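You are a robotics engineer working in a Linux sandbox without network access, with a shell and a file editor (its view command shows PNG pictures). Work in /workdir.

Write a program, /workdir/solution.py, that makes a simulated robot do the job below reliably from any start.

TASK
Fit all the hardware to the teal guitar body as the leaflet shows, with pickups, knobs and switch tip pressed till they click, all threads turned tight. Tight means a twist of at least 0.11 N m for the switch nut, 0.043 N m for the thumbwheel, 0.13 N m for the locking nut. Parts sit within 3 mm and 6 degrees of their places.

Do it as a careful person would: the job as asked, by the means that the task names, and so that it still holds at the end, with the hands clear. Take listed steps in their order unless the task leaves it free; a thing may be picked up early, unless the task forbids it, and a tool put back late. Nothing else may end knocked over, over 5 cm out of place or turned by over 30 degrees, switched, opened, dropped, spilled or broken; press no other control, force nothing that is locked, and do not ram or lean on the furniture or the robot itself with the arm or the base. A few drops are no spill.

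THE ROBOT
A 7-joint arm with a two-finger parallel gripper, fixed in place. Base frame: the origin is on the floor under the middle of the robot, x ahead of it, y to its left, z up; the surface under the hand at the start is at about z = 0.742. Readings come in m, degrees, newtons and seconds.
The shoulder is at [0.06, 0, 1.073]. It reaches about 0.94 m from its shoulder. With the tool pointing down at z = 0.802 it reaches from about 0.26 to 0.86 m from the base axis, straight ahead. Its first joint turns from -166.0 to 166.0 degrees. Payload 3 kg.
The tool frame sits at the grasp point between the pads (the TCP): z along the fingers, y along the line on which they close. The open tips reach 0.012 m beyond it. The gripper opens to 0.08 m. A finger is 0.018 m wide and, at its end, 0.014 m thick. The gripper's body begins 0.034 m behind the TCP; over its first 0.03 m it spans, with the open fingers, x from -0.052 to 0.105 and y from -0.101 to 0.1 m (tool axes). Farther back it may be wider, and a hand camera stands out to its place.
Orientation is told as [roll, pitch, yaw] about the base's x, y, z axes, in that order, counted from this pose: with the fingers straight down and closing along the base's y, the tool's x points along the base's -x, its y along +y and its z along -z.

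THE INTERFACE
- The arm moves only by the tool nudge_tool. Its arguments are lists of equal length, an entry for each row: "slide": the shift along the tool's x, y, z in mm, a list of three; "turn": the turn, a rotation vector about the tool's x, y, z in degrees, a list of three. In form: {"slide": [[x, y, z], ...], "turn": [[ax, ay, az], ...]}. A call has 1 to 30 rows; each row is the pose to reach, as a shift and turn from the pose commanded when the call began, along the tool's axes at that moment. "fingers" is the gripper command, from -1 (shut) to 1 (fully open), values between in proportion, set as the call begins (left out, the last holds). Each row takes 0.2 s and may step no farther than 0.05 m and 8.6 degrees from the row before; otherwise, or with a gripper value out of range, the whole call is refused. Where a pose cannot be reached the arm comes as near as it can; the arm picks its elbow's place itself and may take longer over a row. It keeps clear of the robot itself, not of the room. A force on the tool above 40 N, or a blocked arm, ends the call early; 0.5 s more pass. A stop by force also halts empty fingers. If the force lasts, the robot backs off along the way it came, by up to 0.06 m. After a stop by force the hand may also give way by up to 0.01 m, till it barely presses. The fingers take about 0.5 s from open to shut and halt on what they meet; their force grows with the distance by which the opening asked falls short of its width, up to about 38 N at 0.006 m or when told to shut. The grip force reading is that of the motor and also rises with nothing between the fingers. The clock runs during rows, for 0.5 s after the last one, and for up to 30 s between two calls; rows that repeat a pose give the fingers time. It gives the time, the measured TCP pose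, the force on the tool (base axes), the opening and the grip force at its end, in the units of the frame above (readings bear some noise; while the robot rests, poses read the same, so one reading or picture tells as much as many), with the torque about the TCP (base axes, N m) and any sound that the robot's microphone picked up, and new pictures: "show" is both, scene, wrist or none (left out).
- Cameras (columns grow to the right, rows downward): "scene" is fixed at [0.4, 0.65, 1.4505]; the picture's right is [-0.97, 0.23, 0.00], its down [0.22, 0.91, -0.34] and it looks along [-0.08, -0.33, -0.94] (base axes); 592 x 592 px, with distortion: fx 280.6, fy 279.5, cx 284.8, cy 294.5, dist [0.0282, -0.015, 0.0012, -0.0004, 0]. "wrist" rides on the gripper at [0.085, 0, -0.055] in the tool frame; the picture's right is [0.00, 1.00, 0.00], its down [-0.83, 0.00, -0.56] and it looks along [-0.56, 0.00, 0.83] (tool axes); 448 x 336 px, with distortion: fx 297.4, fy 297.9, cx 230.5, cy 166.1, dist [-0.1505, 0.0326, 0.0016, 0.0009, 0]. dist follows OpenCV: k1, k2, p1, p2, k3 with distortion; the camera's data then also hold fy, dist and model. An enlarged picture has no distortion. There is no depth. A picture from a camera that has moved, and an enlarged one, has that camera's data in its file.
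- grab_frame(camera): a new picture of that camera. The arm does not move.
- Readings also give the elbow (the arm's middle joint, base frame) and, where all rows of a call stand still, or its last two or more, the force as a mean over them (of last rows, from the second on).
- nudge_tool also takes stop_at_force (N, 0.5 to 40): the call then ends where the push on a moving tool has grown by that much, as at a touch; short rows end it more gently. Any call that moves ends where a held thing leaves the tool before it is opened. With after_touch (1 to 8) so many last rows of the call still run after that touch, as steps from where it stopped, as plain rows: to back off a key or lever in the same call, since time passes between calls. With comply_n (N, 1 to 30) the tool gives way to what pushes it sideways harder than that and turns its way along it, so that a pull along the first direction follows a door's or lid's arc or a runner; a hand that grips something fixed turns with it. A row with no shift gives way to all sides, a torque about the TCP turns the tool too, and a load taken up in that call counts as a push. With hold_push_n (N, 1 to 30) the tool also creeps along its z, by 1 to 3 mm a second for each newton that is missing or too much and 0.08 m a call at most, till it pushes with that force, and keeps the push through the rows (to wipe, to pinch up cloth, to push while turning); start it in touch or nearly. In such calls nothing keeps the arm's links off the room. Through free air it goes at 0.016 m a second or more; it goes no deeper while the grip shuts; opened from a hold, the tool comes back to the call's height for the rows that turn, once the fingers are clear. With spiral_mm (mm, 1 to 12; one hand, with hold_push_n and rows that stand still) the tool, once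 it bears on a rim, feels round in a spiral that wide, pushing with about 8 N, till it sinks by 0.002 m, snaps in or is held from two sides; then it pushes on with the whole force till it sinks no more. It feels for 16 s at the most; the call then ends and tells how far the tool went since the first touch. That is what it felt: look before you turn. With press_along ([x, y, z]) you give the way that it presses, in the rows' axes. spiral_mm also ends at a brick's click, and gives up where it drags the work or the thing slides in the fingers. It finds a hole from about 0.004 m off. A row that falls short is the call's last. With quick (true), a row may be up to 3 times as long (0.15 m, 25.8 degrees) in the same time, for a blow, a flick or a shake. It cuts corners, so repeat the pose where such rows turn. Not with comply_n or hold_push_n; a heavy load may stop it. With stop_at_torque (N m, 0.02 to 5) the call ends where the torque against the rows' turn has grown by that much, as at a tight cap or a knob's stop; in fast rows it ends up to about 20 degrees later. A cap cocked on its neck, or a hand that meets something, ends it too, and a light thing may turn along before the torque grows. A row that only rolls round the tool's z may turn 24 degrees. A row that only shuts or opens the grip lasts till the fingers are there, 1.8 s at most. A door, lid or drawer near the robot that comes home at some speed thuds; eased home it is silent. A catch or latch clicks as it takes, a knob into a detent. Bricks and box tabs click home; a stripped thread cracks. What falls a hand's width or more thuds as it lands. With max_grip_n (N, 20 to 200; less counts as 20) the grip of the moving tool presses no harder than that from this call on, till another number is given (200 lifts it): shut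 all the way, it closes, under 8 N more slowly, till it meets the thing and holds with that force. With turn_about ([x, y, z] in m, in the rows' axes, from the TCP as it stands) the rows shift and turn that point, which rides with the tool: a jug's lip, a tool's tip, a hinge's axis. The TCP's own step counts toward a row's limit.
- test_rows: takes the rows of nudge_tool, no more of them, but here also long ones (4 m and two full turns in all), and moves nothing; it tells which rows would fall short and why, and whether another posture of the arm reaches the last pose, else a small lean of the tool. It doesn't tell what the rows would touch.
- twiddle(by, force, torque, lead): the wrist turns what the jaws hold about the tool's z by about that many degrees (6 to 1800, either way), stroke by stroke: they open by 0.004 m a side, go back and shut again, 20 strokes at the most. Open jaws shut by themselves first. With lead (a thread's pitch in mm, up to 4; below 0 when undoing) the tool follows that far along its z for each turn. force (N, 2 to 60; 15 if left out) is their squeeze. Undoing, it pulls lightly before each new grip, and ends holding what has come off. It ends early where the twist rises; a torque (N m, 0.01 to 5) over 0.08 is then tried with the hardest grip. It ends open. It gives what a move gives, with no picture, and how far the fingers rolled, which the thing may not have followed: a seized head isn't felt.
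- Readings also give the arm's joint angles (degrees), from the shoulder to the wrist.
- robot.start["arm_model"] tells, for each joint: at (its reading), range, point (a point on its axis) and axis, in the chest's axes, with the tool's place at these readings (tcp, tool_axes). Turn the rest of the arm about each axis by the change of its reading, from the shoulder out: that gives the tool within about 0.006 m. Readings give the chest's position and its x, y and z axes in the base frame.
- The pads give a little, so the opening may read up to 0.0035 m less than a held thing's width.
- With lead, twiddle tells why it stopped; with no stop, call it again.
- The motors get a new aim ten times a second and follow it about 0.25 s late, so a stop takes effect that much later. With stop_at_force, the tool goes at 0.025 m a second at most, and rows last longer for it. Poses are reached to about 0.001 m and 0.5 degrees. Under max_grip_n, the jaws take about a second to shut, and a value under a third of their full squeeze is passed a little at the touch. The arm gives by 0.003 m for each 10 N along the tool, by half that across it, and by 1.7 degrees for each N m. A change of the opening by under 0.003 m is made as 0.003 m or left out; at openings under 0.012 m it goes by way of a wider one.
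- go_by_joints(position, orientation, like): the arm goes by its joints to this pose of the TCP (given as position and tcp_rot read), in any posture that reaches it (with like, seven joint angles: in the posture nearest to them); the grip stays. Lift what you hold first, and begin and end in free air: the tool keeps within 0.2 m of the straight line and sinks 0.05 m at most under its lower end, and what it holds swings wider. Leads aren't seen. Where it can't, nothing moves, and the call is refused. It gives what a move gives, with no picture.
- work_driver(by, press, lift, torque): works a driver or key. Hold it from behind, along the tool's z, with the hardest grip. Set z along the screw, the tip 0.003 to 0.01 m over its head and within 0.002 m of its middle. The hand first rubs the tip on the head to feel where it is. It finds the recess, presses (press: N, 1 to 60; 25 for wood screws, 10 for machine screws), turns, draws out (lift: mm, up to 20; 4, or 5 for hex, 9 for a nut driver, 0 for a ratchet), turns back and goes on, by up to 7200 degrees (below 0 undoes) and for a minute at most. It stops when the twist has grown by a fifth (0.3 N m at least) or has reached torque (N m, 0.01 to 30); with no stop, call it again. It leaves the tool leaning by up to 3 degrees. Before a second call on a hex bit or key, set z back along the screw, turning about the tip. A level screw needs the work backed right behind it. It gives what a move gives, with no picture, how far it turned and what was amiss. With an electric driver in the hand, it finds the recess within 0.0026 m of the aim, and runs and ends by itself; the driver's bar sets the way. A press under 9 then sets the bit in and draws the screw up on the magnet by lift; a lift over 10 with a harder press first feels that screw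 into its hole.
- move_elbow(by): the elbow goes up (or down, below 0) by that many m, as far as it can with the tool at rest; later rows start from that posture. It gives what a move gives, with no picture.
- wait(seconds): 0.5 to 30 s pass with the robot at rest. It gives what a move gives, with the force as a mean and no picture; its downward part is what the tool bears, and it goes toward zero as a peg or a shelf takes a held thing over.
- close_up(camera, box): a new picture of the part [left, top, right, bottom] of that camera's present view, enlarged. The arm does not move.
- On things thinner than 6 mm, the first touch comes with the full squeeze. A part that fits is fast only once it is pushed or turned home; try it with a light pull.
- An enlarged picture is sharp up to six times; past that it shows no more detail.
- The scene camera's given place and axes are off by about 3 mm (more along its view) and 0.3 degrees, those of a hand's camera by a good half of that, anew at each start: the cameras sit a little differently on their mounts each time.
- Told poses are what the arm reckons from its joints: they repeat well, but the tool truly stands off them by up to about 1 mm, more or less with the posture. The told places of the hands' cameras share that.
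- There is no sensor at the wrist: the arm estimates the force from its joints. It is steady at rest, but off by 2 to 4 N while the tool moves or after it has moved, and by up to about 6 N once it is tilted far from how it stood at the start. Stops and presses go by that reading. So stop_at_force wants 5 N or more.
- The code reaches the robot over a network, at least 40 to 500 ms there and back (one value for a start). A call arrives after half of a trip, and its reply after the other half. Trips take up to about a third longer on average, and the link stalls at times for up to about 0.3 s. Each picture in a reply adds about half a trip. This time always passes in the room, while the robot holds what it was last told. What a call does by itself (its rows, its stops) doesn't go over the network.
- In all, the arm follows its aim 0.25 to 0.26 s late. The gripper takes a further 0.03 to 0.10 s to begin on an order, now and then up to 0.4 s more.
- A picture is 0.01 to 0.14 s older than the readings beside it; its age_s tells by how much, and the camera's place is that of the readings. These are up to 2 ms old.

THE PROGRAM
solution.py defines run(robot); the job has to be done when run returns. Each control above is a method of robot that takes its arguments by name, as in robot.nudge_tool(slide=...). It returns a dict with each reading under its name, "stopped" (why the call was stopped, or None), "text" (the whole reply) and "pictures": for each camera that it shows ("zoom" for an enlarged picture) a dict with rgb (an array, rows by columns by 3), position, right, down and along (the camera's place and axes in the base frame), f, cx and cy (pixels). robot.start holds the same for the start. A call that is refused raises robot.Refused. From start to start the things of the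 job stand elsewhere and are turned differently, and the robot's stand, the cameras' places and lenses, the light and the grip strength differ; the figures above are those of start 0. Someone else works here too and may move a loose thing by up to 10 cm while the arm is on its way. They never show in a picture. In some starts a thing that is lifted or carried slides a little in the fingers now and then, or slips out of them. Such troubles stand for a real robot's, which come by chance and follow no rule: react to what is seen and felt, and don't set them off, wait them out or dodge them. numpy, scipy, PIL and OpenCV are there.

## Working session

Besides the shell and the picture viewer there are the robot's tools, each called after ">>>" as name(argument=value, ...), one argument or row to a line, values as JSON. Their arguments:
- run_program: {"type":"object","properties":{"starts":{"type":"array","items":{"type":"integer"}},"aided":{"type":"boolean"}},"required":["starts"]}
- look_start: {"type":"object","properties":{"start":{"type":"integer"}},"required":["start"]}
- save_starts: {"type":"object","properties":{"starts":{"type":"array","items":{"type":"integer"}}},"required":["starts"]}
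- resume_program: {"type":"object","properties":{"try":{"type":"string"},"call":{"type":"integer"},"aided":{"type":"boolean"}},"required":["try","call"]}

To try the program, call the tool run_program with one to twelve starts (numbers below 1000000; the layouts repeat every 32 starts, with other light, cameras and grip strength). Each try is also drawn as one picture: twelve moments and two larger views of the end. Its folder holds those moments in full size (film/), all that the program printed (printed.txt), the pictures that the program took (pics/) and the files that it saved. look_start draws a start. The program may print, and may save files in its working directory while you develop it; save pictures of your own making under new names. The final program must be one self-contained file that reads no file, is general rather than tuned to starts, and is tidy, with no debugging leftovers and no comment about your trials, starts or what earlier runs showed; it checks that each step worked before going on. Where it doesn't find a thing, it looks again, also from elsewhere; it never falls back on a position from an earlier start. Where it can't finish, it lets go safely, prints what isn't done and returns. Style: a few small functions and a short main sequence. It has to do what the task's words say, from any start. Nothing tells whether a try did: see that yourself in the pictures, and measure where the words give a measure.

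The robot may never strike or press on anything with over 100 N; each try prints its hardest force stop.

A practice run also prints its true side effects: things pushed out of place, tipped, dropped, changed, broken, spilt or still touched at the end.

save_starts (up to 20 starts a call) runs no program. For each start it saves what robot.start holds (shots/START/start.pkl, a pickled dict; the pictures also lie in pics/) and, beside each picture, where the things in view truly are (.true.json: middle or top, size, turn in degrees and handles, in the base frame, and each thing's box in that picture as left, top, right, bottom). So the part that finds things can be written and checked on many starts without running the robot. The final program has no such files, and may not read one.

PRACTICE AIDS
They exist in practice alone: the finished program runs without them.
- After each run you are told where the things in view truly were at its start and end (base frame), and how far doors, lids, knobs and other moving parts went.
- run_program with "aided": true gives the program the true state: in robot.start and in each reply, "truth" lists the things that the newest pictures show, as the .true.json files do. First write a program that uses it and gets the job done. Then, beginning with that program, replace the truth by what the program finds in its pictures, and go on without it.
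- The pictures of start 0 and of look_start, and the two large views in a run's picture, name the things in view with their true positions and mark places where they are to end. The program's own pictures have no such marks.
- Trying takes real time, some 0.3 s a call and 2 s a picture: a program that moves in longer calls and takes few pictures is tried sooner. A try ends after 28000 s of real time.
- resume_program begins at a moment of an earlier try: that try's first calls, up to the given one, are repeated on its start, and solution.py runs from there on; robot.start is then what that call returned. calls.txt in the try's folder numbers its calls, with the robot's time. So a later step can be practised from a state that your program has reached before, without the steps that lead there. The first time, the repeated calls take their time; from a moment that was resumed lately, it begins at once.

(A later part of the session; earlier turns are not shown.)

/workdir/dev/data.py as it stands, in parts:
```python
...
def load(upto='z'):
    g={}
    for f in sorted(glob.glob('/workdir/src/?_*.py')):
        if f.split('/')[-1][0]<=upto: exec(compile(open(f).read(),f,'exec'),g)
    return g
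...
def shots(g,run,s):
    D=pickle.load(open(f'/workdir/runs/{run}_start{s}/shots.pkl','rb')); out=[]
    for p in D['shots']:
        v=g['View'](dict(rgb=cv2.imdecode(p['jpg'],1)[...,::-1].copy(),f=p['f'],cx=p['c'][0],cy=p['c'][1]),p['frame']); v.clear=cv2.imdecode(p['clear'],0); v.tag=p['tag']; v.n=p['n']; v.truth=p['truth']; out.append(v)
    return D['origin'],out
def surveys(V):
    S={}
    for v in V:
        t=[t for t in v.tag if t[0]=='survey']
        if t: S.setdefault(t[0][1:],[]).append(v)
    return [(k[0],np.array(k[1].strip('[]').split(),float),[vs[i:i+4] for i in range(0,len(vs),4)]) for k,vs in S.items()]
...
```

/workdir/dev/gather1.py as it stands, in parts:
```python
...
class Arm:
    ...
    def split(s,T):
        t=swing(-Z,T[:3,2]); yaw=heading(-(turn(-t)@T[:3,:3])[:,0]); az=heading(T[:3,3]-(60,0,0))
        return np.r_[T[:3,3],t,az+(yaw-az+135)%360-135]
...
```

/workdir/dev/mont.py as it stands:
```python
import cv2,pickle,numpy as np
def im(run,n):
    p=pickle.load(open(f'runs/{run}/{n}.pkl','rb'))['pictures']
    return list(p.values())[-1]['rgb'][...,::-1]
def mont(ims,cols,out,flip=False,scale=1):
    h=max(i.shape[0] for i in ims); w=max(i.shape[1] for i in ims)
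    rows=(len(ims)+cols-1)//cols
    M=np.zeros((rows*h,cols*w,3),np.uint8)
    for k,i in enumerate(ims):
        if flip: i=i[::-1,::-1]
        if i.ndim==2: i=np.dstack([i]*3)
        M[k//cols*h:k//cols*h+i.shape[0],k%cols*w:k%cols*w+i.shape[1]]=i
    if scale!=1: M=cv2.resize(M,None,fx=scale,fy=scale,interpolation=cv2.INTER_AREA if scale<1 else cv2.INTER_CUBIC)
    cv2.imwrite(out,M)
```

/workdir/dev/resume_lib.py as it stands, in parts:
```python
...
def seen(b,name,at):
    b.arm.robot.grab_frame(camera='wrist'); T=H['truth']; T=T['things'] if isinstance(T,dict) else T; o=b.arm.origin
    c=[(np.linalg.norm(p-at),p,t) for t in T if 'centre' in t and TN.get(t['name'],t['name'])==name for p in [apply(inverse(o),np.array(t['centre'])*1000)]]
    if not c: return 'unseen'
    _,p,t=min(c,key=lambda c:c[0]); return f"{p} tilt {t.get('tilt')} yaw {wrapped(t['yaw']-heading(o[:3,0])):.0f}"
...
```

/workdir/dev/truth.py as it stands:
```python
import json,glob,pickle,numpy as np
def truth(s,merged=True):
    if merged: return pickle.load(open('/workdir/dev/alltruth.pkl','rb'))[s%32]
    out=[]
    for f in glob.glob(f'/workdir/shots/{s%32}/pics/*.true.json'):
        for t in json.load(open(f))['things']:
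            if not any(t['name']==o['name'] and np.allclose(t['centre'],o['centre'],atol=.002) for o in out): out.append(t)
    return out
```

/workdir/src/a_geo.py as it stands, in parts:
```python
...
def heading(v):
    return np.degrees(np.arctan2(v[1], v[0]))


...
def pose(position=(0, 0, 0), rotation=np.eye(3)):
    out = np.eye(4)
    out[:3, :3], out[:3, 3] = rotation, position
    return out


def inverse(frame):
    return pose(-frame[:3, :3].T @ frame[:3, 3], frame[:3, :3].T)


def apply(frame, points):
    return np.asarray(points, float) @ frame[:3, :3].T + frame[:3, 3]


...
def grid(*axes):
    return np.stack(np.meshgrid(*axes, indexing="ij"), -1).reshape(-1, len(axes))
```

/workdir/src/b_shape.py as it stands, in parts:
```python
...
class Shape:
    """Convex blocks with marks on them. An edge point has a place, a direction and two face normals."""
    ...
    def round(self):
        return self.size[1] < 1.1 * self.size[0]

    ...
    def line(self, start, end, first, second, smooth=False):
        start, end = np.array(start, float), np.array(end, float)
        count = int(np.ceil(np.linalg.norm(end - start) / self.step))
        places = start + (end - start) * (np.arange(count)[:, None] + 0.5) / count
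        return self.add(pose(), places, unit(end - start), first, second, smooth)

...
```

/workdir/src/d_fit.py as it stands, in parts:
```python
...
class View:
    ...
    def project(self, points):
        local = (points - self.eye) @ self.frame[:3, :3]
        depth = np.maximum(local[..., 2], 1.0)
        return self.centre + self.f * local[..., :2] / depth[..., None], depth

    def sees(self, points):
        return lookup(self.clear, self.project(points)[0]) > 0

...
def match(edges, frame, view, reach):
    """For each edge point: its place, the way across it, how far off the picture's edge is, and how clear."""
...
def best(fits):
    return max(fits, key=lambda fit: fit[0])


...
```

```bash
cd /workdir/dev; cat > t20.py <<'E'
from data import *
g=load(); globals().update(g)
B=pickle.load(open('bodies.pkl','rb'))
for d in sorted(glob.glob('/workdir/runs/01[67]_start*')):
    s=int(d.split('start')[-1]); D=pickle.load(open(d+'/shots.pkl','rb')); o=D['origin']; seen={}
    for p in D['shots']:
        T=p['truth']; T=T['things'] if isinstance(T,dict) else T
        for t in T:
            if t['name'] in('parts board','leaflet','guitar body'):
                q=apply(inverse(o),np.array(t['centre'])*1000); seen.setdefault((t['name'][:5],np.sign(q[0]) if 'board' in t['name'] else 0),(q[:2].round().astype(int).tolist(),round(t['yaw']-heading(o[:3,0]),1)))
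    print(s,(inverse(o)@B[s%32])[:2,3].round(),*[f'{k[0]}{v}' for k,v in sorted(seen.items())])
for s in range(32):
    W=[np.array(t['centre'][:2])*1000 for t in truth(s) if t['name']=='thumbwheel']
    print(s,[apply(inverse(B[s]),np.r_[w,0])[:2].round().astype(int).tolist() for w in W],end=' ')
E
python3 t20.py | sed 's/np.float64//g'
```

```text
0 [-0.  3.]
1 [0. 1.]
13 [-0.  2.]
14 [-0.  2.]
2 [1. 3.]
23 [ 12. -32.] guita([0, 1], (0.0)) leafl([-1, 247], (0.0)) parts([-309, 13], (-1.0)) parts([289, 1], (0.0))
30 [ 34. -11.] guita([-1, 1], (0.0)) leafl([-2, 247], (0.0)) parts([-291, 0], (0.0)) parts([289, 0], (0.0))
33 [1. 1.]
4 [-0.  1.]
5 [-0.  1.] guita([0, 1], (0.0)) leafl([-1, 246], (0.0)) parts([-291, -1], (0.0)) parts([289, 0], (0.0))
6 [1. 1.]
9 [-1.  0.]
1 [0. 1.]
12 [-0.  1.]
21 [1. 1.]
23 [ 12. -33.] guita([0, 1], (0.0)) leafl([-1, 247], (0.0)) parts([-309, 13], (-1.0)) parts([289, 1], (0.0))
30 [ 34. -11.] guita([-1, 1], (0.0)) leafl([-2, 247], (0.0)) parts([-291, 0], (0.0)) parts([289, 0], (0.0))
7 [0. 2.]
0 [[241, 33], [241, -16]] 1 [[241, 33], [241, -16]] 2 [[241, 33], [241, -16]] 3 [[241, 33], [241, -16]] 4 [[241, 33], [241, -16]] 5 [[241, -17], [241, 33]] 6 [[241, 33], [241, -17]] 7 [[241, 33], [241, -16]] 8 [[241, 33], [241, -17]] 9 [[241, 33], [241, -16]] 10 [[241, 33], [241, -16]] 11 [[241, 33], [241, -17]] 12 [[241, 33], [241, -16]] 13 [[241, 33], [241, -16]] 14 [[241, 33], [241, -16]] 15 [[241, 33], [241, -17]] 16 [[241, 33], [241, -16]] 17 [[241, 33], [241, -16]] 18 [[241, 33], [241, -17]] 19 [[241, 33], [241, -17]] 20 [[241, 33], [241, -16]] 21 [[241, 33], [241, -17]] 22 [[241, 33], [241, -16]] 23 [[228, 18], [228, 69]] 24 [[241, 33], [241, -17]] 25 [[241, 34], [241, -17]] 26 [[241, 33], [241, -17]] 27 [[241, 34], [241, -17]] 28 [[241, 33], [241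, -16]] 29 [[241, 33], [241, -16]] 30 [[206, -4], [206, 47]] 31 [[241, 33], [241, -16]] 
```

```bash
cd /workdir/dev; python3 - <<'E'
from data import *
g=load(); globals().update(g)
B=pickle.load(open('bodies.pkl','rb'))
for s in (23,30): B[s]=pickle.load(open(f'/workdir/runs/017_start{s}/shots.pkl','rb'))['origin']
for s in range(32):
    if s not in (23,30): B[s]=B[s]@pose((0,-2,0))
pickle.dump(B,open('bodies.pkl','wb'))
o,V=shots(g,'017',30); S=surveys(V); n,c,G=S[1]; ims=[]
for gr in G:
    v=best((v.sees(grid((230,260,290),(270,300,330),[-40])).sum(),v) for v in gr)[1]; I=v.rgb[...,::-1].copy()
    for a,b_,col in (((209,168,-43.5),(209,323,-43.5),(0,0,255)),((209,168,-43.5),(209,323,240),(0,0,255)),((209,322,-43.5),(420,322,-43.5),(0,255,0))):
        p=v.project(np.linspace(a,b_,30))[0]
        for q in p: cv2.circle(I,tuple(np.int32(q)),1,col,-1)
    ims.append(cv2.resize(I,(560,420))); print(v.eye)
cv2.imwrite('/workdir/v/a.png',np.vstack([np.hstack(ims[:2]),np.hstack(ims[2:4])]))
E
```

```text
[185.63  85.08 322.65]
[360.55  13.69 321.64]
[471.37 205.98 322.68]
[207.73 275.96 320.88]
```

View /workdir/v/a.png

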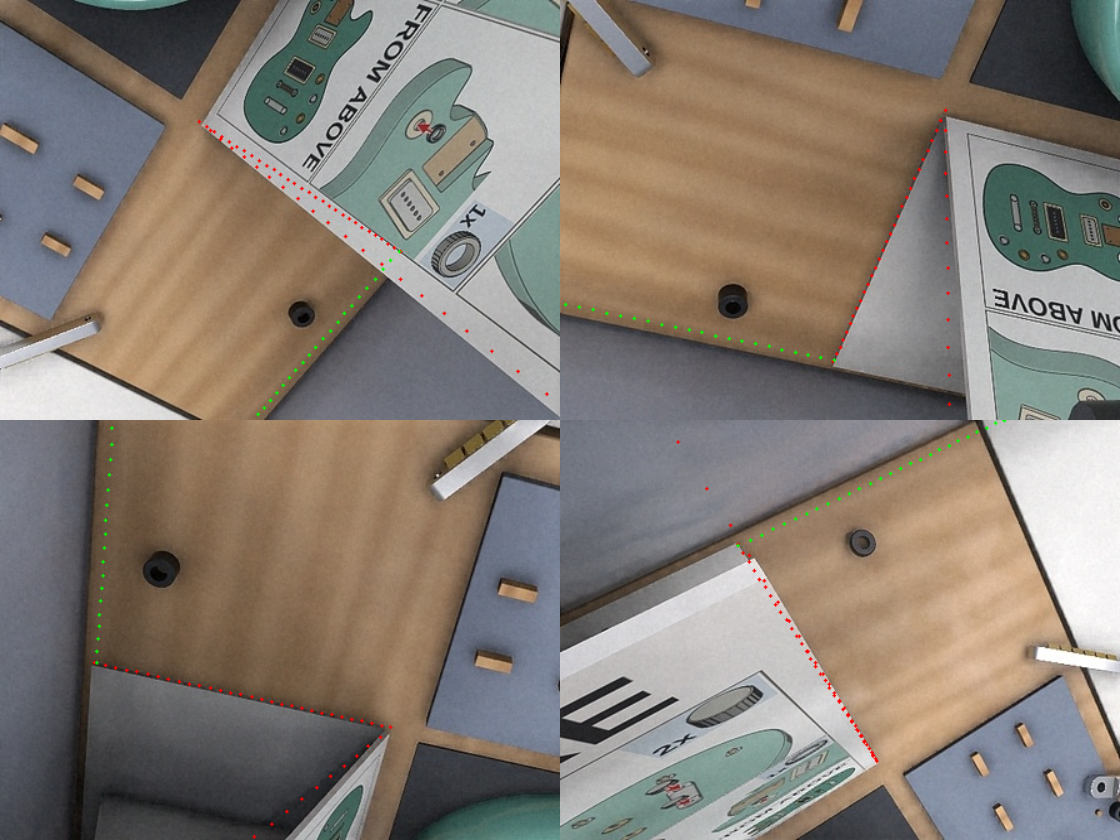

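```bash
cd /workdir/dev; python3 - <<'E'
from data import *
g=load(); globals().update(g)
o,V=shots(g,'017',30); S=surveys(V); ims=[]
def draw(v,sx):
    I=v.rgb[...,::-1].copy(); x=209*sx-1
    for a,b_,col in (((x,168,-43.5),(x,323,-43.5),(0,0,255)),((x,168,-43.5),(x,260,240),(255,0,0)),((x,331,-43.5),(420*sx,331,-43.5),(0,255,0))):
        p,d=v.project(np.linspace(a,b_,30))
        for q in p[d>20]: cv2.circle(I,tuple(np.int32(q)),1,col,-1)
    return cv2.resize(I,(448,336))
for k,sx in ((1,1),(2,-1)):
  for gr in S[k][2][1:]:
    v=best((v.sees(grid((215*sx,230*sx),(200,250,300),[-40,0])).sum(),v) for v in gr)[1]; ims.append(draw(v,sx)); print(v.eye)
f=sorted(glob.glob('/workdir/runs/017_start12/film/*')); print(f[-4:])
o,V=shots(g,'017',12); S=surveys(V); print([s[:2] for s in S])
for gr in S[4][2][:3]: ims.append(cv2.resize(gr[3].rgb[...,::-1],(448,336)))
cv2.imwrite('/workdir/v/a.png',np.vstack([np.hstack(ims[i:i+3]) for i in (0,3,6)]))
E
```

```text
[360.55  13.69 321.64]
[471.37 205.98 322.68]
[207.73 275.96 320.88]
[-163.57  164.73  322.21]
[-240.93   30.44  322.08]
[-359.95   13.53  321.24]
['/workdir/runs/017_start12/film/08_214s.png', '/workdir/runs/017_start12/film/09_261s.png', '/workdir/runs/017_start12/film/10_327s.png', '/workdir/runs/017_start12/film/11_384s.png']
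[(7, array([320., -55.])), (28, array([320., 165.])), (48, array([-320.,  165.])), (70, array([-320.,  -55.])), (124, array([  72., -100.])), (158, array([  0., -55.])), (179, array([ 0., 60.])), (202, array([-540.,  -55.])), (223, array([540., -55.])), (244, array([540., 165.]))]
```

View /workdir/v/a.png

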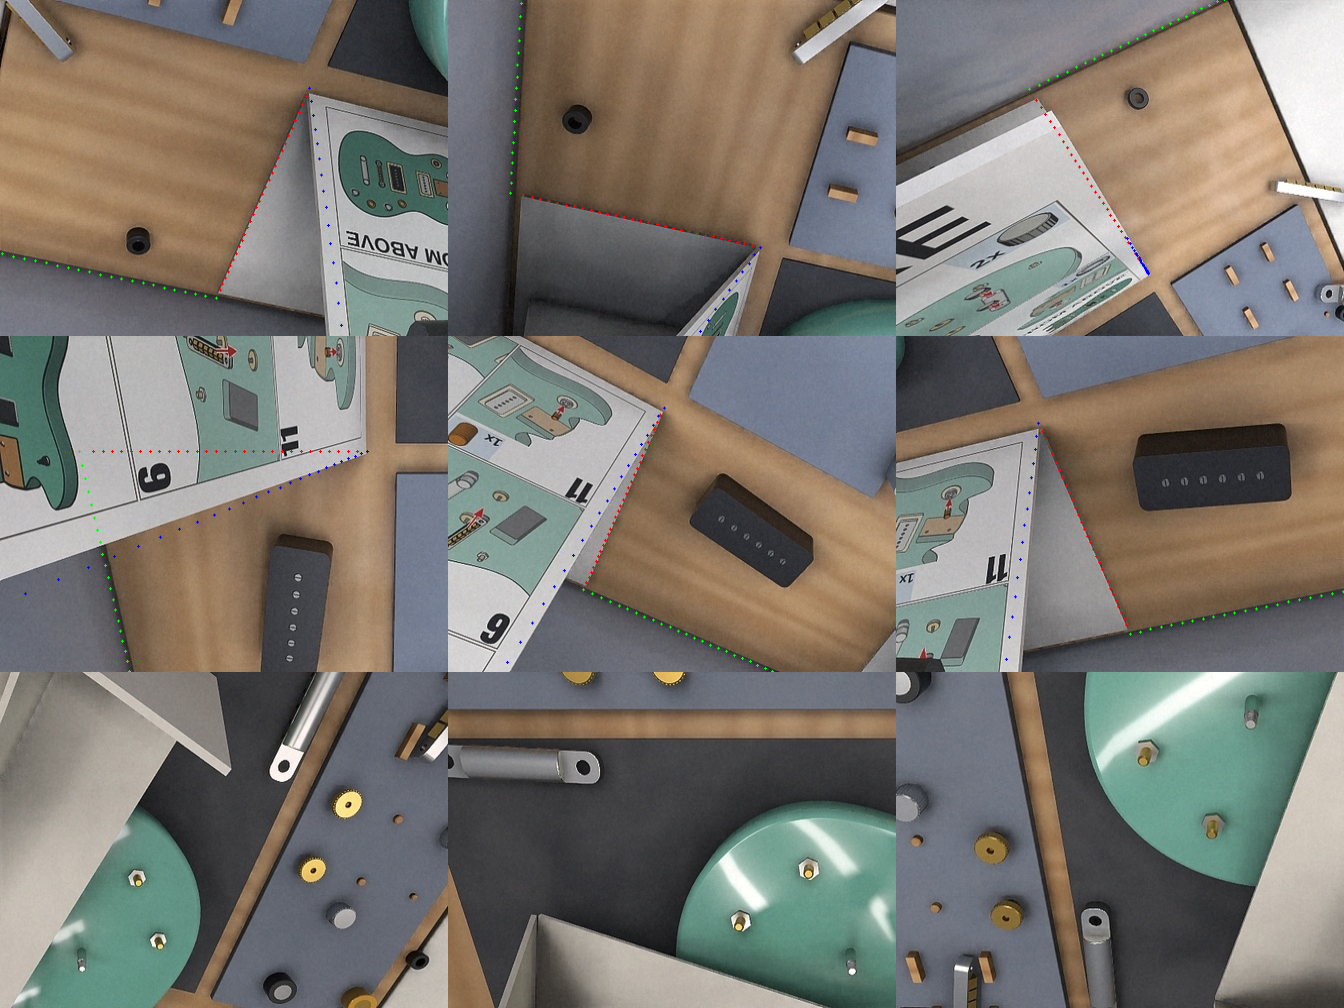

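```bash
cd /workdir/dev; python3 - <<'E'
from data import *
g=load(); globals().update(g)
o,V=shots(g,'017',30); S=surveys(V)
for k,sx in ((1,1),(2,-1)):
    vs=sum(S[k][2],[])
    for v in vs: v.clear[4:-4,4:-4]=1
    res=[]
    for y0 in np.arange(166,176,1.):
      for yt in np.arange(255,310,2.):
        sh=Shape(2).line((209*sx-1,y0,-43.5),(209*sx-1,(y0+yt)/2,98),X*sx,-Y); tot=[]
        for v in vs:
            e=sh.edges[v.sees(sh.points)&(v.project(sh.points)[1]>30)]
            if len(e)>8: tot+=list(match(e,pose(),v,.5)[3])
        res.append((round(np.mean(tot),3),y0,yt))
    print(sorted(res)[-6:])
I=cv2.imread('/workdir/runs/017_start12/film.png')[600:1000,120:520]; A=cv2.resize(I[80:260,120:300],(540,540),interpolation=cv2.INTER_CUBIC)
o,V=shots(g,'017',12); S=surveys(V); ims=[cv2.resize(v.rgb[...,::-1],(360,270)) for v in [gr[j] for gr in S[5][2][:2] for j in (0,2)]]
cv2.imwrite('/workdir/v/a.png',np.hstack([A,np.vstack([np.hstack(ims[:2]),np.hstack(ims[2:])])]))
E
```

```text
[(np.float64(0.279), np.float64(172.0), np.float64(281.0)), (np.float64(0.289), np.float64(170.0), np.float64(289.0)), (np.float64(0.297), np.float64(171.0), np.float64(281.0)), (np.float64(0.299), np.float64(170.0), np.float64(287.0)), (np.float64(0.325), np.float64(171.0), np.float64(285.0)), (np.float64(0.339), np.float64(171.0), np.float64(283.0))]
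[(np.float64(0.325), np.float64(168.0), np.float64(281.0)), (np.float64(0.325), np.float64(169.0), np.float64(281.0)), (np.float64(0.33), np.float64(167.0), np.float64(285.0)), (np.float64(0.332), np.float64(167.0), np.float64(287.0)), (np.float64(0.339), np.float64(168.0), np.float64(285.0)), (np.float64(0.342), np.float64(168.0), np.float64(283.0))]
```

View /workdir/v/a.png

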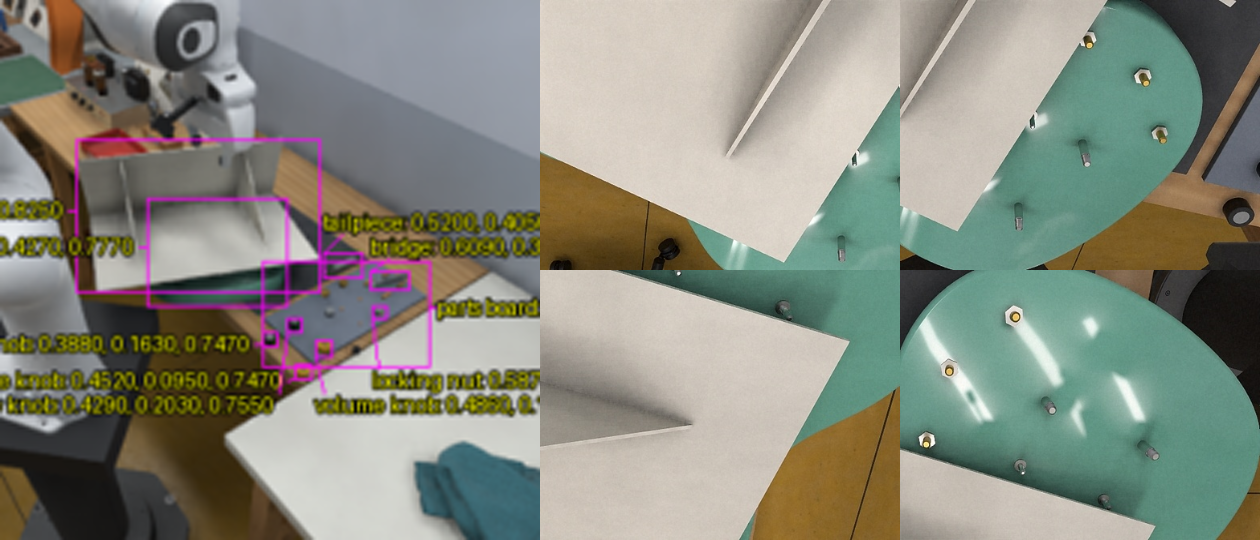

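```bash
cd /workdir; wc -l src/*.py; cat src/a_geo.py src/b_shape.py src/c_job.py
```

```text
   87 src/a_geo.py
  201 src/b_shape.py
   65 src/c_job.py
  149 src/d_fit.py
  116 src/e_find.py
  148 src/f_arm.py
  184 src/g_bench.py
  155 src/h_look.py
  220 src/i_grasp.py
  145 src/j_fit.py
 1470 total
"""Fits the hardware to the teal guitar body in the leaflet's order.

Parts are found by matching their shapes to the edges in hand-camera pictures. Lengths are in millimetres, angles
in degrees, and poses are 4x4 matrices in the body's frame: z up from its top, x to its tail, y to the leaflet.
"""
import collections
import functools

import cv2
import numpy as np
from scipy import ndimage
from scipy.spatial.transform import Rotation

X, Y, Z = np.eye(3)
DOWN = np.diag([-1.0, 1.0, -1.0])


class Trouble(Exception):
    """A step that could not be done."""


# ---------------------------------------------------------------- geometry

def unit(v):
    v = np.asarray(v, float)
    return v / np.maximum(np.linalg.norm(v, axis=-1, keepdims=True), 1e-9)


def turn(vector):
    """Rotation matrix of a rotation vector."""
    return Rotation.from_rotvec(vector, degrees=True).as_matrix()


def turn_vector(matrix):
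    return Rotation.from_matrix(matrix).as_rotvec(degrees=True)


def angle(a, b):
    return np.degrees(np.arccos(np.clip(np.dot(unit(a), unit(b)), -1, 1)))


def swing(a, b):
    """Rotation vector of the shortest turn from direction a to direction b."""
    return unit(np.cross(a, b)) * angle(a, b)


def heading(v):
    return np.degrees(np.arctan2(v[1], v[0]))


def wrapped(degrees):
    return (degrees + 180) % 360 - 180


def upright(yaw):
    """The tool's rotation with the fingers straight down."""
    return turn(Z * yaw) @ DOWN


def pose(position=(0, 0, 0), rotation=np.eye(3)):
    out = np.eye(4)
    out[:3, :3], out[:3, 3] = rotation, position
    return out


def inverse(frame):
    return pose(-frame[:3, :3].T @ frame[:3, 3], frame[:3, :3].T)


def apply(frame, points):
    return np.asarray(points, float) @ frame[:3, :3].T + frame[:3, 3]


def shifted(frame, by):
    return pose(frame[:3, 3] + by, frame[:3, :3])


def apart(a, b):
    return np.linalg.norm(a[:3, 3] - b[:3, 3])


def near(a, b, millimetres, degrees):
    return apart(a, b) < millimetres and np.linalg.norm(turn_vector(a[:3, :3].T @ b[:3, :3])) < degrees


def grid(*axes):
    return np.stack(np.meshgrid(*axes, indexing="ij"), -1).reshape(-1, len(axes))


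# ---------------------------------------------------------------- shapes

def contour(core, radius, step):
    """Points and outward normals round a rectangle (half sizes: core) whose corners are rounded."""
    arcs = max(2, int(np.ceil(radius * np.pi / 2 / step)))
    spots, normals = [], []
    for quarter, corner in enumerate(np.array([(1, 1), (-1, 1), (-1, -1), (1, -1)]) * core):
        for a in (quarter + (np.arange(arcs) + 0.5) / arcs) * np.pi / 2:
            spots.append(corner)
            normals.append((np.cos(a), np.sin(a)))
        normal = np.round([np.cos((quarter + 1) * np.pi / 2), np.sin((quarter + 1) * np.pi / 2)])
        side = np.array([-normal[1], normal[0]]) * 2 * core
        count = int(np.ceil(np.abs(side).sum() / step))
        for share in (np.arange(count) + 0.5) / max(count, 1):
            spots.append(corner + side * share)
            normals.append(normal)
    return np.pad(spots, ((0, 0), (0, 1))), np.pad(normals, ((0, 0), (0, 1)))


class Shape:
    """Convex blocks with marks on them. An edge point has a place, a direction and two face normals."""

    def __init__(self, step):
        self.step, self.blocks = step, []
        self.edges, self.smooth = np.zeros((0, 4, 3)), np.zeros(0, bool)

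    @property
    def points(self):
        return self.edges[:, 0]

    def size(self):
        return np.ptp(self.points, axis=0)

    def inner(self):
        """Some points just inside the outline."""
        rim = self.points[(self.edges[:, 2] != self.edges[:, 3]).any(1) & ~self.smooth]
        rim = rim[np.linspace(0, len(rim) - 1, 31).astype(int)]
        return rim - 2 * unit(rim * (1, 1, 0.3))

    @property
    def round(self):
        return self.size[1] < 1.1 * self.size[0]

    def add(self, frame, places, along, first, second, smooth=False):
        rows = np.stack(np.broadcast_arrays(places, along, first, second), 1) @ frame[:3, :3].T
        rows[:, 0] += frame[:3, 3]
        self.edges = np.r_[self.edges, rows]
        self.smooth = np.r_[self.smooth, np.full(len(rows), smooth)]
        return self

    def block(self, profile, core=(0, 0)):
        """A body whose section is a rounded rectangle; profile lists (corner radius, height) upwards."""
        profile, core = np.array(profile, float), np.array(core, float)
        faces = np.r_[[(0, -1)], unit(np.diff(profile, axis=0)[:, ::-1] * (1, -1)), [(0, 1)]]
        for (radius, height), below, above in zip(profile, faces, faces[1:]):
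            spots, out = contour(core, radius, self.step)
            self.add(pose(), spots + out * radius + Z * height, np.cross(Z, out),
                     out * below[0] + Z * below[1], out * above[0] + Z * above[1])
        widest = profile[:, 0].max()
        low, high = profile[profile[:, 0] == widest, 1][[0, -1]]
        count = int((high - low) / self.step + 0.5)
        heights = low + (high - low) * (np.arange(count)[:, None] + 0.5) / max(count, 1)
        for a in (np.arange(48) + 0.5) * 7.5:
            out, before, after = (turn(Z * (a + d)) @ X for d in (0, -3.75, 3.75))
            self.add(pose(), np.sign(out) * np.r_[core, 0] + out * widest + heights * Z, Z, before, after, True)
        self.blocks.append((pose(), core, widest, profile[0, 1], profile[-1, 1]))
        return self

    def mark(self, radius, at, below=False, core=(0, 0)):
        """An outline on a flat face: a hole's rim, a cap, a screw."""
        spots, out = contour(np.array(core, float), radius, self.step)
        return self.add(pose(at, DOWN if below else np.eye(3)), spots + out * radius, np.cross(Z, out), Z, Z)

    def line(self, start, end, first, second, smooth=False):
        start, end = np.array(start, float), np.array(end, float)
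        count = int(np.ceil(np.linalg.norm(end - start) / self.step))
        places = start + (end - start) * (np.arange(count)[:, None] + 0.5) / count
        return self.add(pose(), places, unit(end - start), first, second, smooth)

    def box(self, frame, margin):
        """Corners of the box round the shape."""
        return apply(frame, grid(*zip(self.points.min(0) - margin, self.points.max(0) + margin)))

    def distance(self, points):
        """Signed distance of points from the blocks."""
        nearest = np.full(points.shape[:-1], 500.0)
        for back, core, radius, low, high in self.blocks:
            local = apply(back, points)
            beyond = np.abs(local[..., :2]) - core
            side = np.linalg.norm(np.maximum(beyond, 0), axis=-1) + np.minimum(beyond.max(-1), 0) - radius
            end = np.abs(local[..., 2] - (low + high) / 2) - (high - low) / 2
            gap = np.hypot(np.maximum(side, 0), np.maximum(end, 0)) + np.minimum(np.maximum(side, end), 0)
            nearest = np.minimum(nearest, gap)
        return nearest

    def hides(self, points, eye):
        """Which points lie behind the blocks, seen from the eye."""
        rays, gone, hidden = unit(eye - points), np.ones(len(points)), np.zeros(len(points), bool)
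        for _ in range(10):
            gap = self.distance(points + rays * gone[:, None])
            hidden |= gap < -0.35
            gone += np.abs(gap) + 0.8
        return hidden

    def facing(self, eyes):
        """Which edge points show from each of these eyes, if nothing is in the way."""
        first, second = (eyes @ self.edges[:, k].T > (self.edges[:, k] * self.points).sum(1) for k in (2, 3))
        return np.where(self.smooth, first ^ second, first | second)


def rod(diameter, low, high, top=0.0, bottom=0.0):
    """Profile of a cylinder with chamfers."""
    radius = diameter / 2
    corners = [(radius - bottom, low), (radius, low + bottom), (radius, high - top), (radius - top, high)]
    return list(dict.fromkeys(corners))


def cylinder(diameter, height, cap=0.0, bore=0.0):
    shape = Shape(max(0.5, diameter / 36)).block(rod(diameter, -height / 2, height / 2, 0.6, 0.6))
    if cap:
        shape.mark(cap / 2, Z * height / 2)
    return shape.mark(bore / 2, -Z * height / 2, below=True) if bore else shape


def telltale(shape, bore):
    """What tells a part's top from its bottom: the mouth of its blind bore, or what stands on its main block."""
    sign, (_, _, _, low, high) = Shape(0.3), shape.blocks[0]
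    if bore:
        return sign.mark(bore / 2, Z * low, below=True)
    above = (shape.points[:, 2] > high + 0.2) & ~shape.smooth
    sign.blocks = shape.blocks
    return sign.add(pose(), *shape.edges[above].transpose(1, 0, 2))


def slab(width, length, radius, low, high):
    return Shape(1.2).block([(radius, low), (radius, high)], (width / 2 - radius, length / 2 - radius))


def pickup(width, length, pitch):
    shape = slab(width, length, 5, -13, 13)
    for k in range(6):
        shape.mark(2.1, (0, (k - 2.5) * pitch, 13.3))
    return shape


def ring(width, length, inner_width, inner_length):
    return slab(width, length, 3, -2.5, 2.5).mark(4, Z * 2.5, core=(inner_width / 2 - 4, inner_length / 2 - 4))


def bridge():
    shape = slab(13, 88, 5, -6.5, 2.5)
    for end in (-1, 1):
        shape.mark(2.4, (0, 37 * end, 2.5)).mark(2.4, (0, 37 * end, -6.5), below=True)
    for y in (np.arange(6) - 2.5) * 10.4:
        shape.line((0, y - 4.4, 6.5), (0, y + 4.4, 6.5), unit((1, 0, 1)), unit((-1, 0, 1)))
        for side in (-1, 1):
            slope = unit((side, 0, 1))
            shape.line((3.9 * side, y - 4.4, 2.5), (3.9 * side, y + 4.4, 2.5), Z, slope)
            for end in (-1, 1):
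                shape.line((3.9 * side, y + 4.4 * end, 2.5), (0, y + 4.4 * end, 6.5), Y * end, slope)
    shape.blocks.append((pose(), np.array([0, 29.2]), 1.2, 2.5, 6.5))
    return shape


def tailpiece():
    shape = slab(18, 102, 7.8, -7.5, 0.5)
    arch = [np.array((8.5 * np.cos(a), 0, 0.5 + 7 * np.sin(a))) for a in np.linspace(0, np.pi, 13)]
    faces = [unit(np.cross(Y, b - a)) for a, b in zip(arch, arch[1:])]
    for end in (-1, 1):
        shape.mark(4.1, (0, 41 * end, 0.5)).mark(4.1, (0, 41 * end, -7.5), below=True)
        shape.line(arch[0] + Y * 28.6 * end, arch[-1] + Y * 28.6 * end, Y * end, Y * end)
        for a, b, face in zip(arch, arch[1:], faces):
            shape.line(a + Y * 28.6 * end, b + Y * 28.6 * end, Y * end, face)
    for spot, before, after in zip(arch[1:], faces, faces[1:]):
        shape.line(spot - Y * 28.6, spot + Y * 28.6, before, after, True)
    shape.blocks.append((inverse(pose((0, 0, 0.5), turn(X * 90))), np.array([1.5, 0]), 6.6, -28.6, 28.6))
    return shape


def peg(*profiles):
    return functools.reduce(Shape.block, profiles, Shape(0.5))


def cavity(width, length):
    return Shape(1.0).mark(3, (0, 0, 0), core=(width / 2 - 3, length / 2 - 3))


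def pads(opening):
    """The edges of the finger pads that the hand camera sees."""
    shape = Shape(0.5)
    lines = [((8.83, 1, 9.8), (8.83, 13, 9.8)), ((8.83, 1, -5.4), (8.83, 7, -5.4)),
             ((-8.6, 1, -5.5), (-8.6, 7, -5.5)), ((9.05, 9.35, -4.5), (9.05, 9.35, 8)),
             ((8.95, 14.28, -4.5), (8.95, 14.28, 8)), ((-8.55, 0, -5), (-8.55, 0, -1))]
    for side in (-1, 1):
        for ends in (np.array(lines) + Y * opening / 2) * (1, side, 1):
            shape.line(*ends, X, -Z)
    return shape


# ---------------------------------------------------------------- the job

# colour: warmth, greenness and brightness; lift: the TCP's height over the part's middle in a plain grasp;
# bore: the hole that tells the lower end from the upper one
Kind = collections.namedtuple("Kind", "shape colour lift bore", defaults=[0])
BRASS, AMBER, BLACK = (0.70, 0.19, 5.3), (0.92, 0.17, 5.0), (0.02, 0, 4.35)
CHROME, CREAM, TEAL = (0.06, 0, 5.1), (0.21, 0.06, 5.48), (-0.23, 0.2, 5.25)
KINDS = {
    "thumbwheel": Kind(cylinder(19, 6, 4.5, 4.5), BRASS, 9),
    "spacer": Kind(cylinder(15, 10, 7.9, 7.9), BLACK, 9),
    "tailpiece": Kind(tailpiece(), CHROME, 7),
    "locking nut": Kind(cylinder(18, 14), CHROME, 13, 6.5),
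    "bridge": Kind(bridge(), (0.18, 0.02, 5.0), 8),
    "bridge pickup": Kind(pickup(35, 85, 10.45), BLACK, 17),
    "neck pickup": Kind(pickup(30, 68, 9.85), CHROME, 17),
    "large ring": Kind(ring(49, 101, 36.1, 86.1), CREAM, 10),
    "small ring": Kind(ring(44, 84, 31.1, 69.1), CREAM, 10),
    "washer": Kind(Shape(0.9).block(rod(33, -0.8, 0.8, 0.5)).mark(6.2, Z * 0.8), CREAM, 9),
    "switch nut": Kind(cylinder(19, 7, 12.7, 12.7), CHROME, 9.5),
    "switch tip": Kind(cylinder(10.4, 17), AMBER, 11, 4.4),
    "volume knob": Kind(cylinder(25, 14.5, 14.9), AMBER, 10, 6.5),
    "tone knob": Kind(cylinder(25, 14.5, 14.9), BLACK, 10, 6.5)}

Seat = collections.namedtuple("Seat", "shape spot")
POSTS = [Seat(peg(rod(3.88, 2, 18.6, 1), rod(9.05, 0, 2)), (66, y, 0)) for y in (37, -37)]
STUDS = [Seat(peg(rod(5.96, 18.2, 28.2, 1), rod(7, 0, 18.2)), (115, y, 0)) for y in (41, -41)]
CAVITIES = [Seat(cavity(36, 86), (15.3, 0, 0)), Seat(cavity(31, 69), (-74.7, 0, 0))]
SWITCH = Seat(peg(rod(3.82, 16, 24.3, 1), rod(6, 7.9, 16), rod(10, 6.6, 7.9), rod(11.5, 0, 6.6)), (-128.8, -88, 0))
POTS = [Seat(peg(rod(5.95, 2.6, 13.8, 1)), (x, y, 0))
        for x, y in ((11.1, 87.7), (57, 109.7), (108.9, 112.7), (154.8, 85.8))]

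# heights of the part's middle: as it passes the top of its seat, where it has come down, and when it is home
Step = collections.namedtuple("Step", "name seats action over touch home")
STEPS = [
    *(Step("thumbwheel", [post], "screw", 21.6, 9.5, 5.0) for post in POSTS),
    *(Step("spacer", [stud], "lay", 33.2, 5.0, 5.0) for stud in STUDS),
    Step("tailpiece", STUDS, "lay", 35.7, 17.4, 17.4),
    *(Step("locking nut", [stud], "screw", 35.2, 31.4, 25.2) for stud in STUDS),
    Step("bridge", POSTS, "lay", 25.1, 14.5, 14.5),
    Step("bridge pickup", CAVITIES[:1], "press", 13.0, -1.3, -2.8),
    Step("neck pickup", CAVITIES[1:], "press", 13.0, -1.3, -2.8),
    Step("large ring", CAVITIES[:1], "lay", 13.0, 4.9, 2.5),
    Step("small ring", CAVITIES[1:], "lay", 13.0, 4.9, 2.5),
    Step("washer", [SWITCH], "lay", 25.1, 5.6, 0.8),
    Step("switch nut", [SWITCH], "screw", 27.8, 11.6, 5.1),
    Step("switch tip", [SWITCH], "press", 35.8, 29.0, 27.6),
    *(Step("volume knob", [pot], "press", 21.0, 12.3, 10.8) for pot in POTS[::2]),
    *(Step("tone knob", [pot], "press", 21.0, 12.3, 10.8) for pot in POTS[1::2])]

BODY_TOP, TABLE, CAVITY_FLOOR = 783.5, -43.5, -15.5
OUTLINE = np.array([
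    (183, 102), (166, 123), (150, 135), (125, 144), (104, 147), (62, 140), (0, 109), (-29, 100), (-50, 102),
    (-103, 121), (-124, 122), (-142, 117), (-156, 107), (-159, 96), (-154, 87), (-132, 69), (-130, 55), (-139, 43),
    (-165, 27), (-169, -30), (-155, -44), (-152, -54), (-162, -67), (-191, -84), (-192, -99), (-174, -117),
    (-149, -124), (-125, -124), (-62, -102), (-33, -100), (-9, -108), (31, -135), (59, -144), (103, -145),
    (143, -133), (162, -117), (176, -96), (195, -28), (199, 7), (197, 53)], float)
# what the hand keeps out of, as x range, y range and the heights at the front and the back:
# the two leaflets, the valves in their rack, the wall
KEEP_OUT = [((-213, 213), (164, 322), (TABLE, 243)), ((-720, -437), (164, 322), (TABLE, 243)),
            ((-620, -478), (68, 112), (66, 66)), ((-720, 720), (322, 380), (600, 600))]
# the stretches of the bench that are searched, and a free place on the body to set a part down
PATCHES = [(320, -55), (320, 165), (-320, 165), (-320, -55), (0, -55), (0, 60), (-540, -55), (540, -55), (540, 165)]
REST = np.array([72.0, -100.0, 0.0])
```

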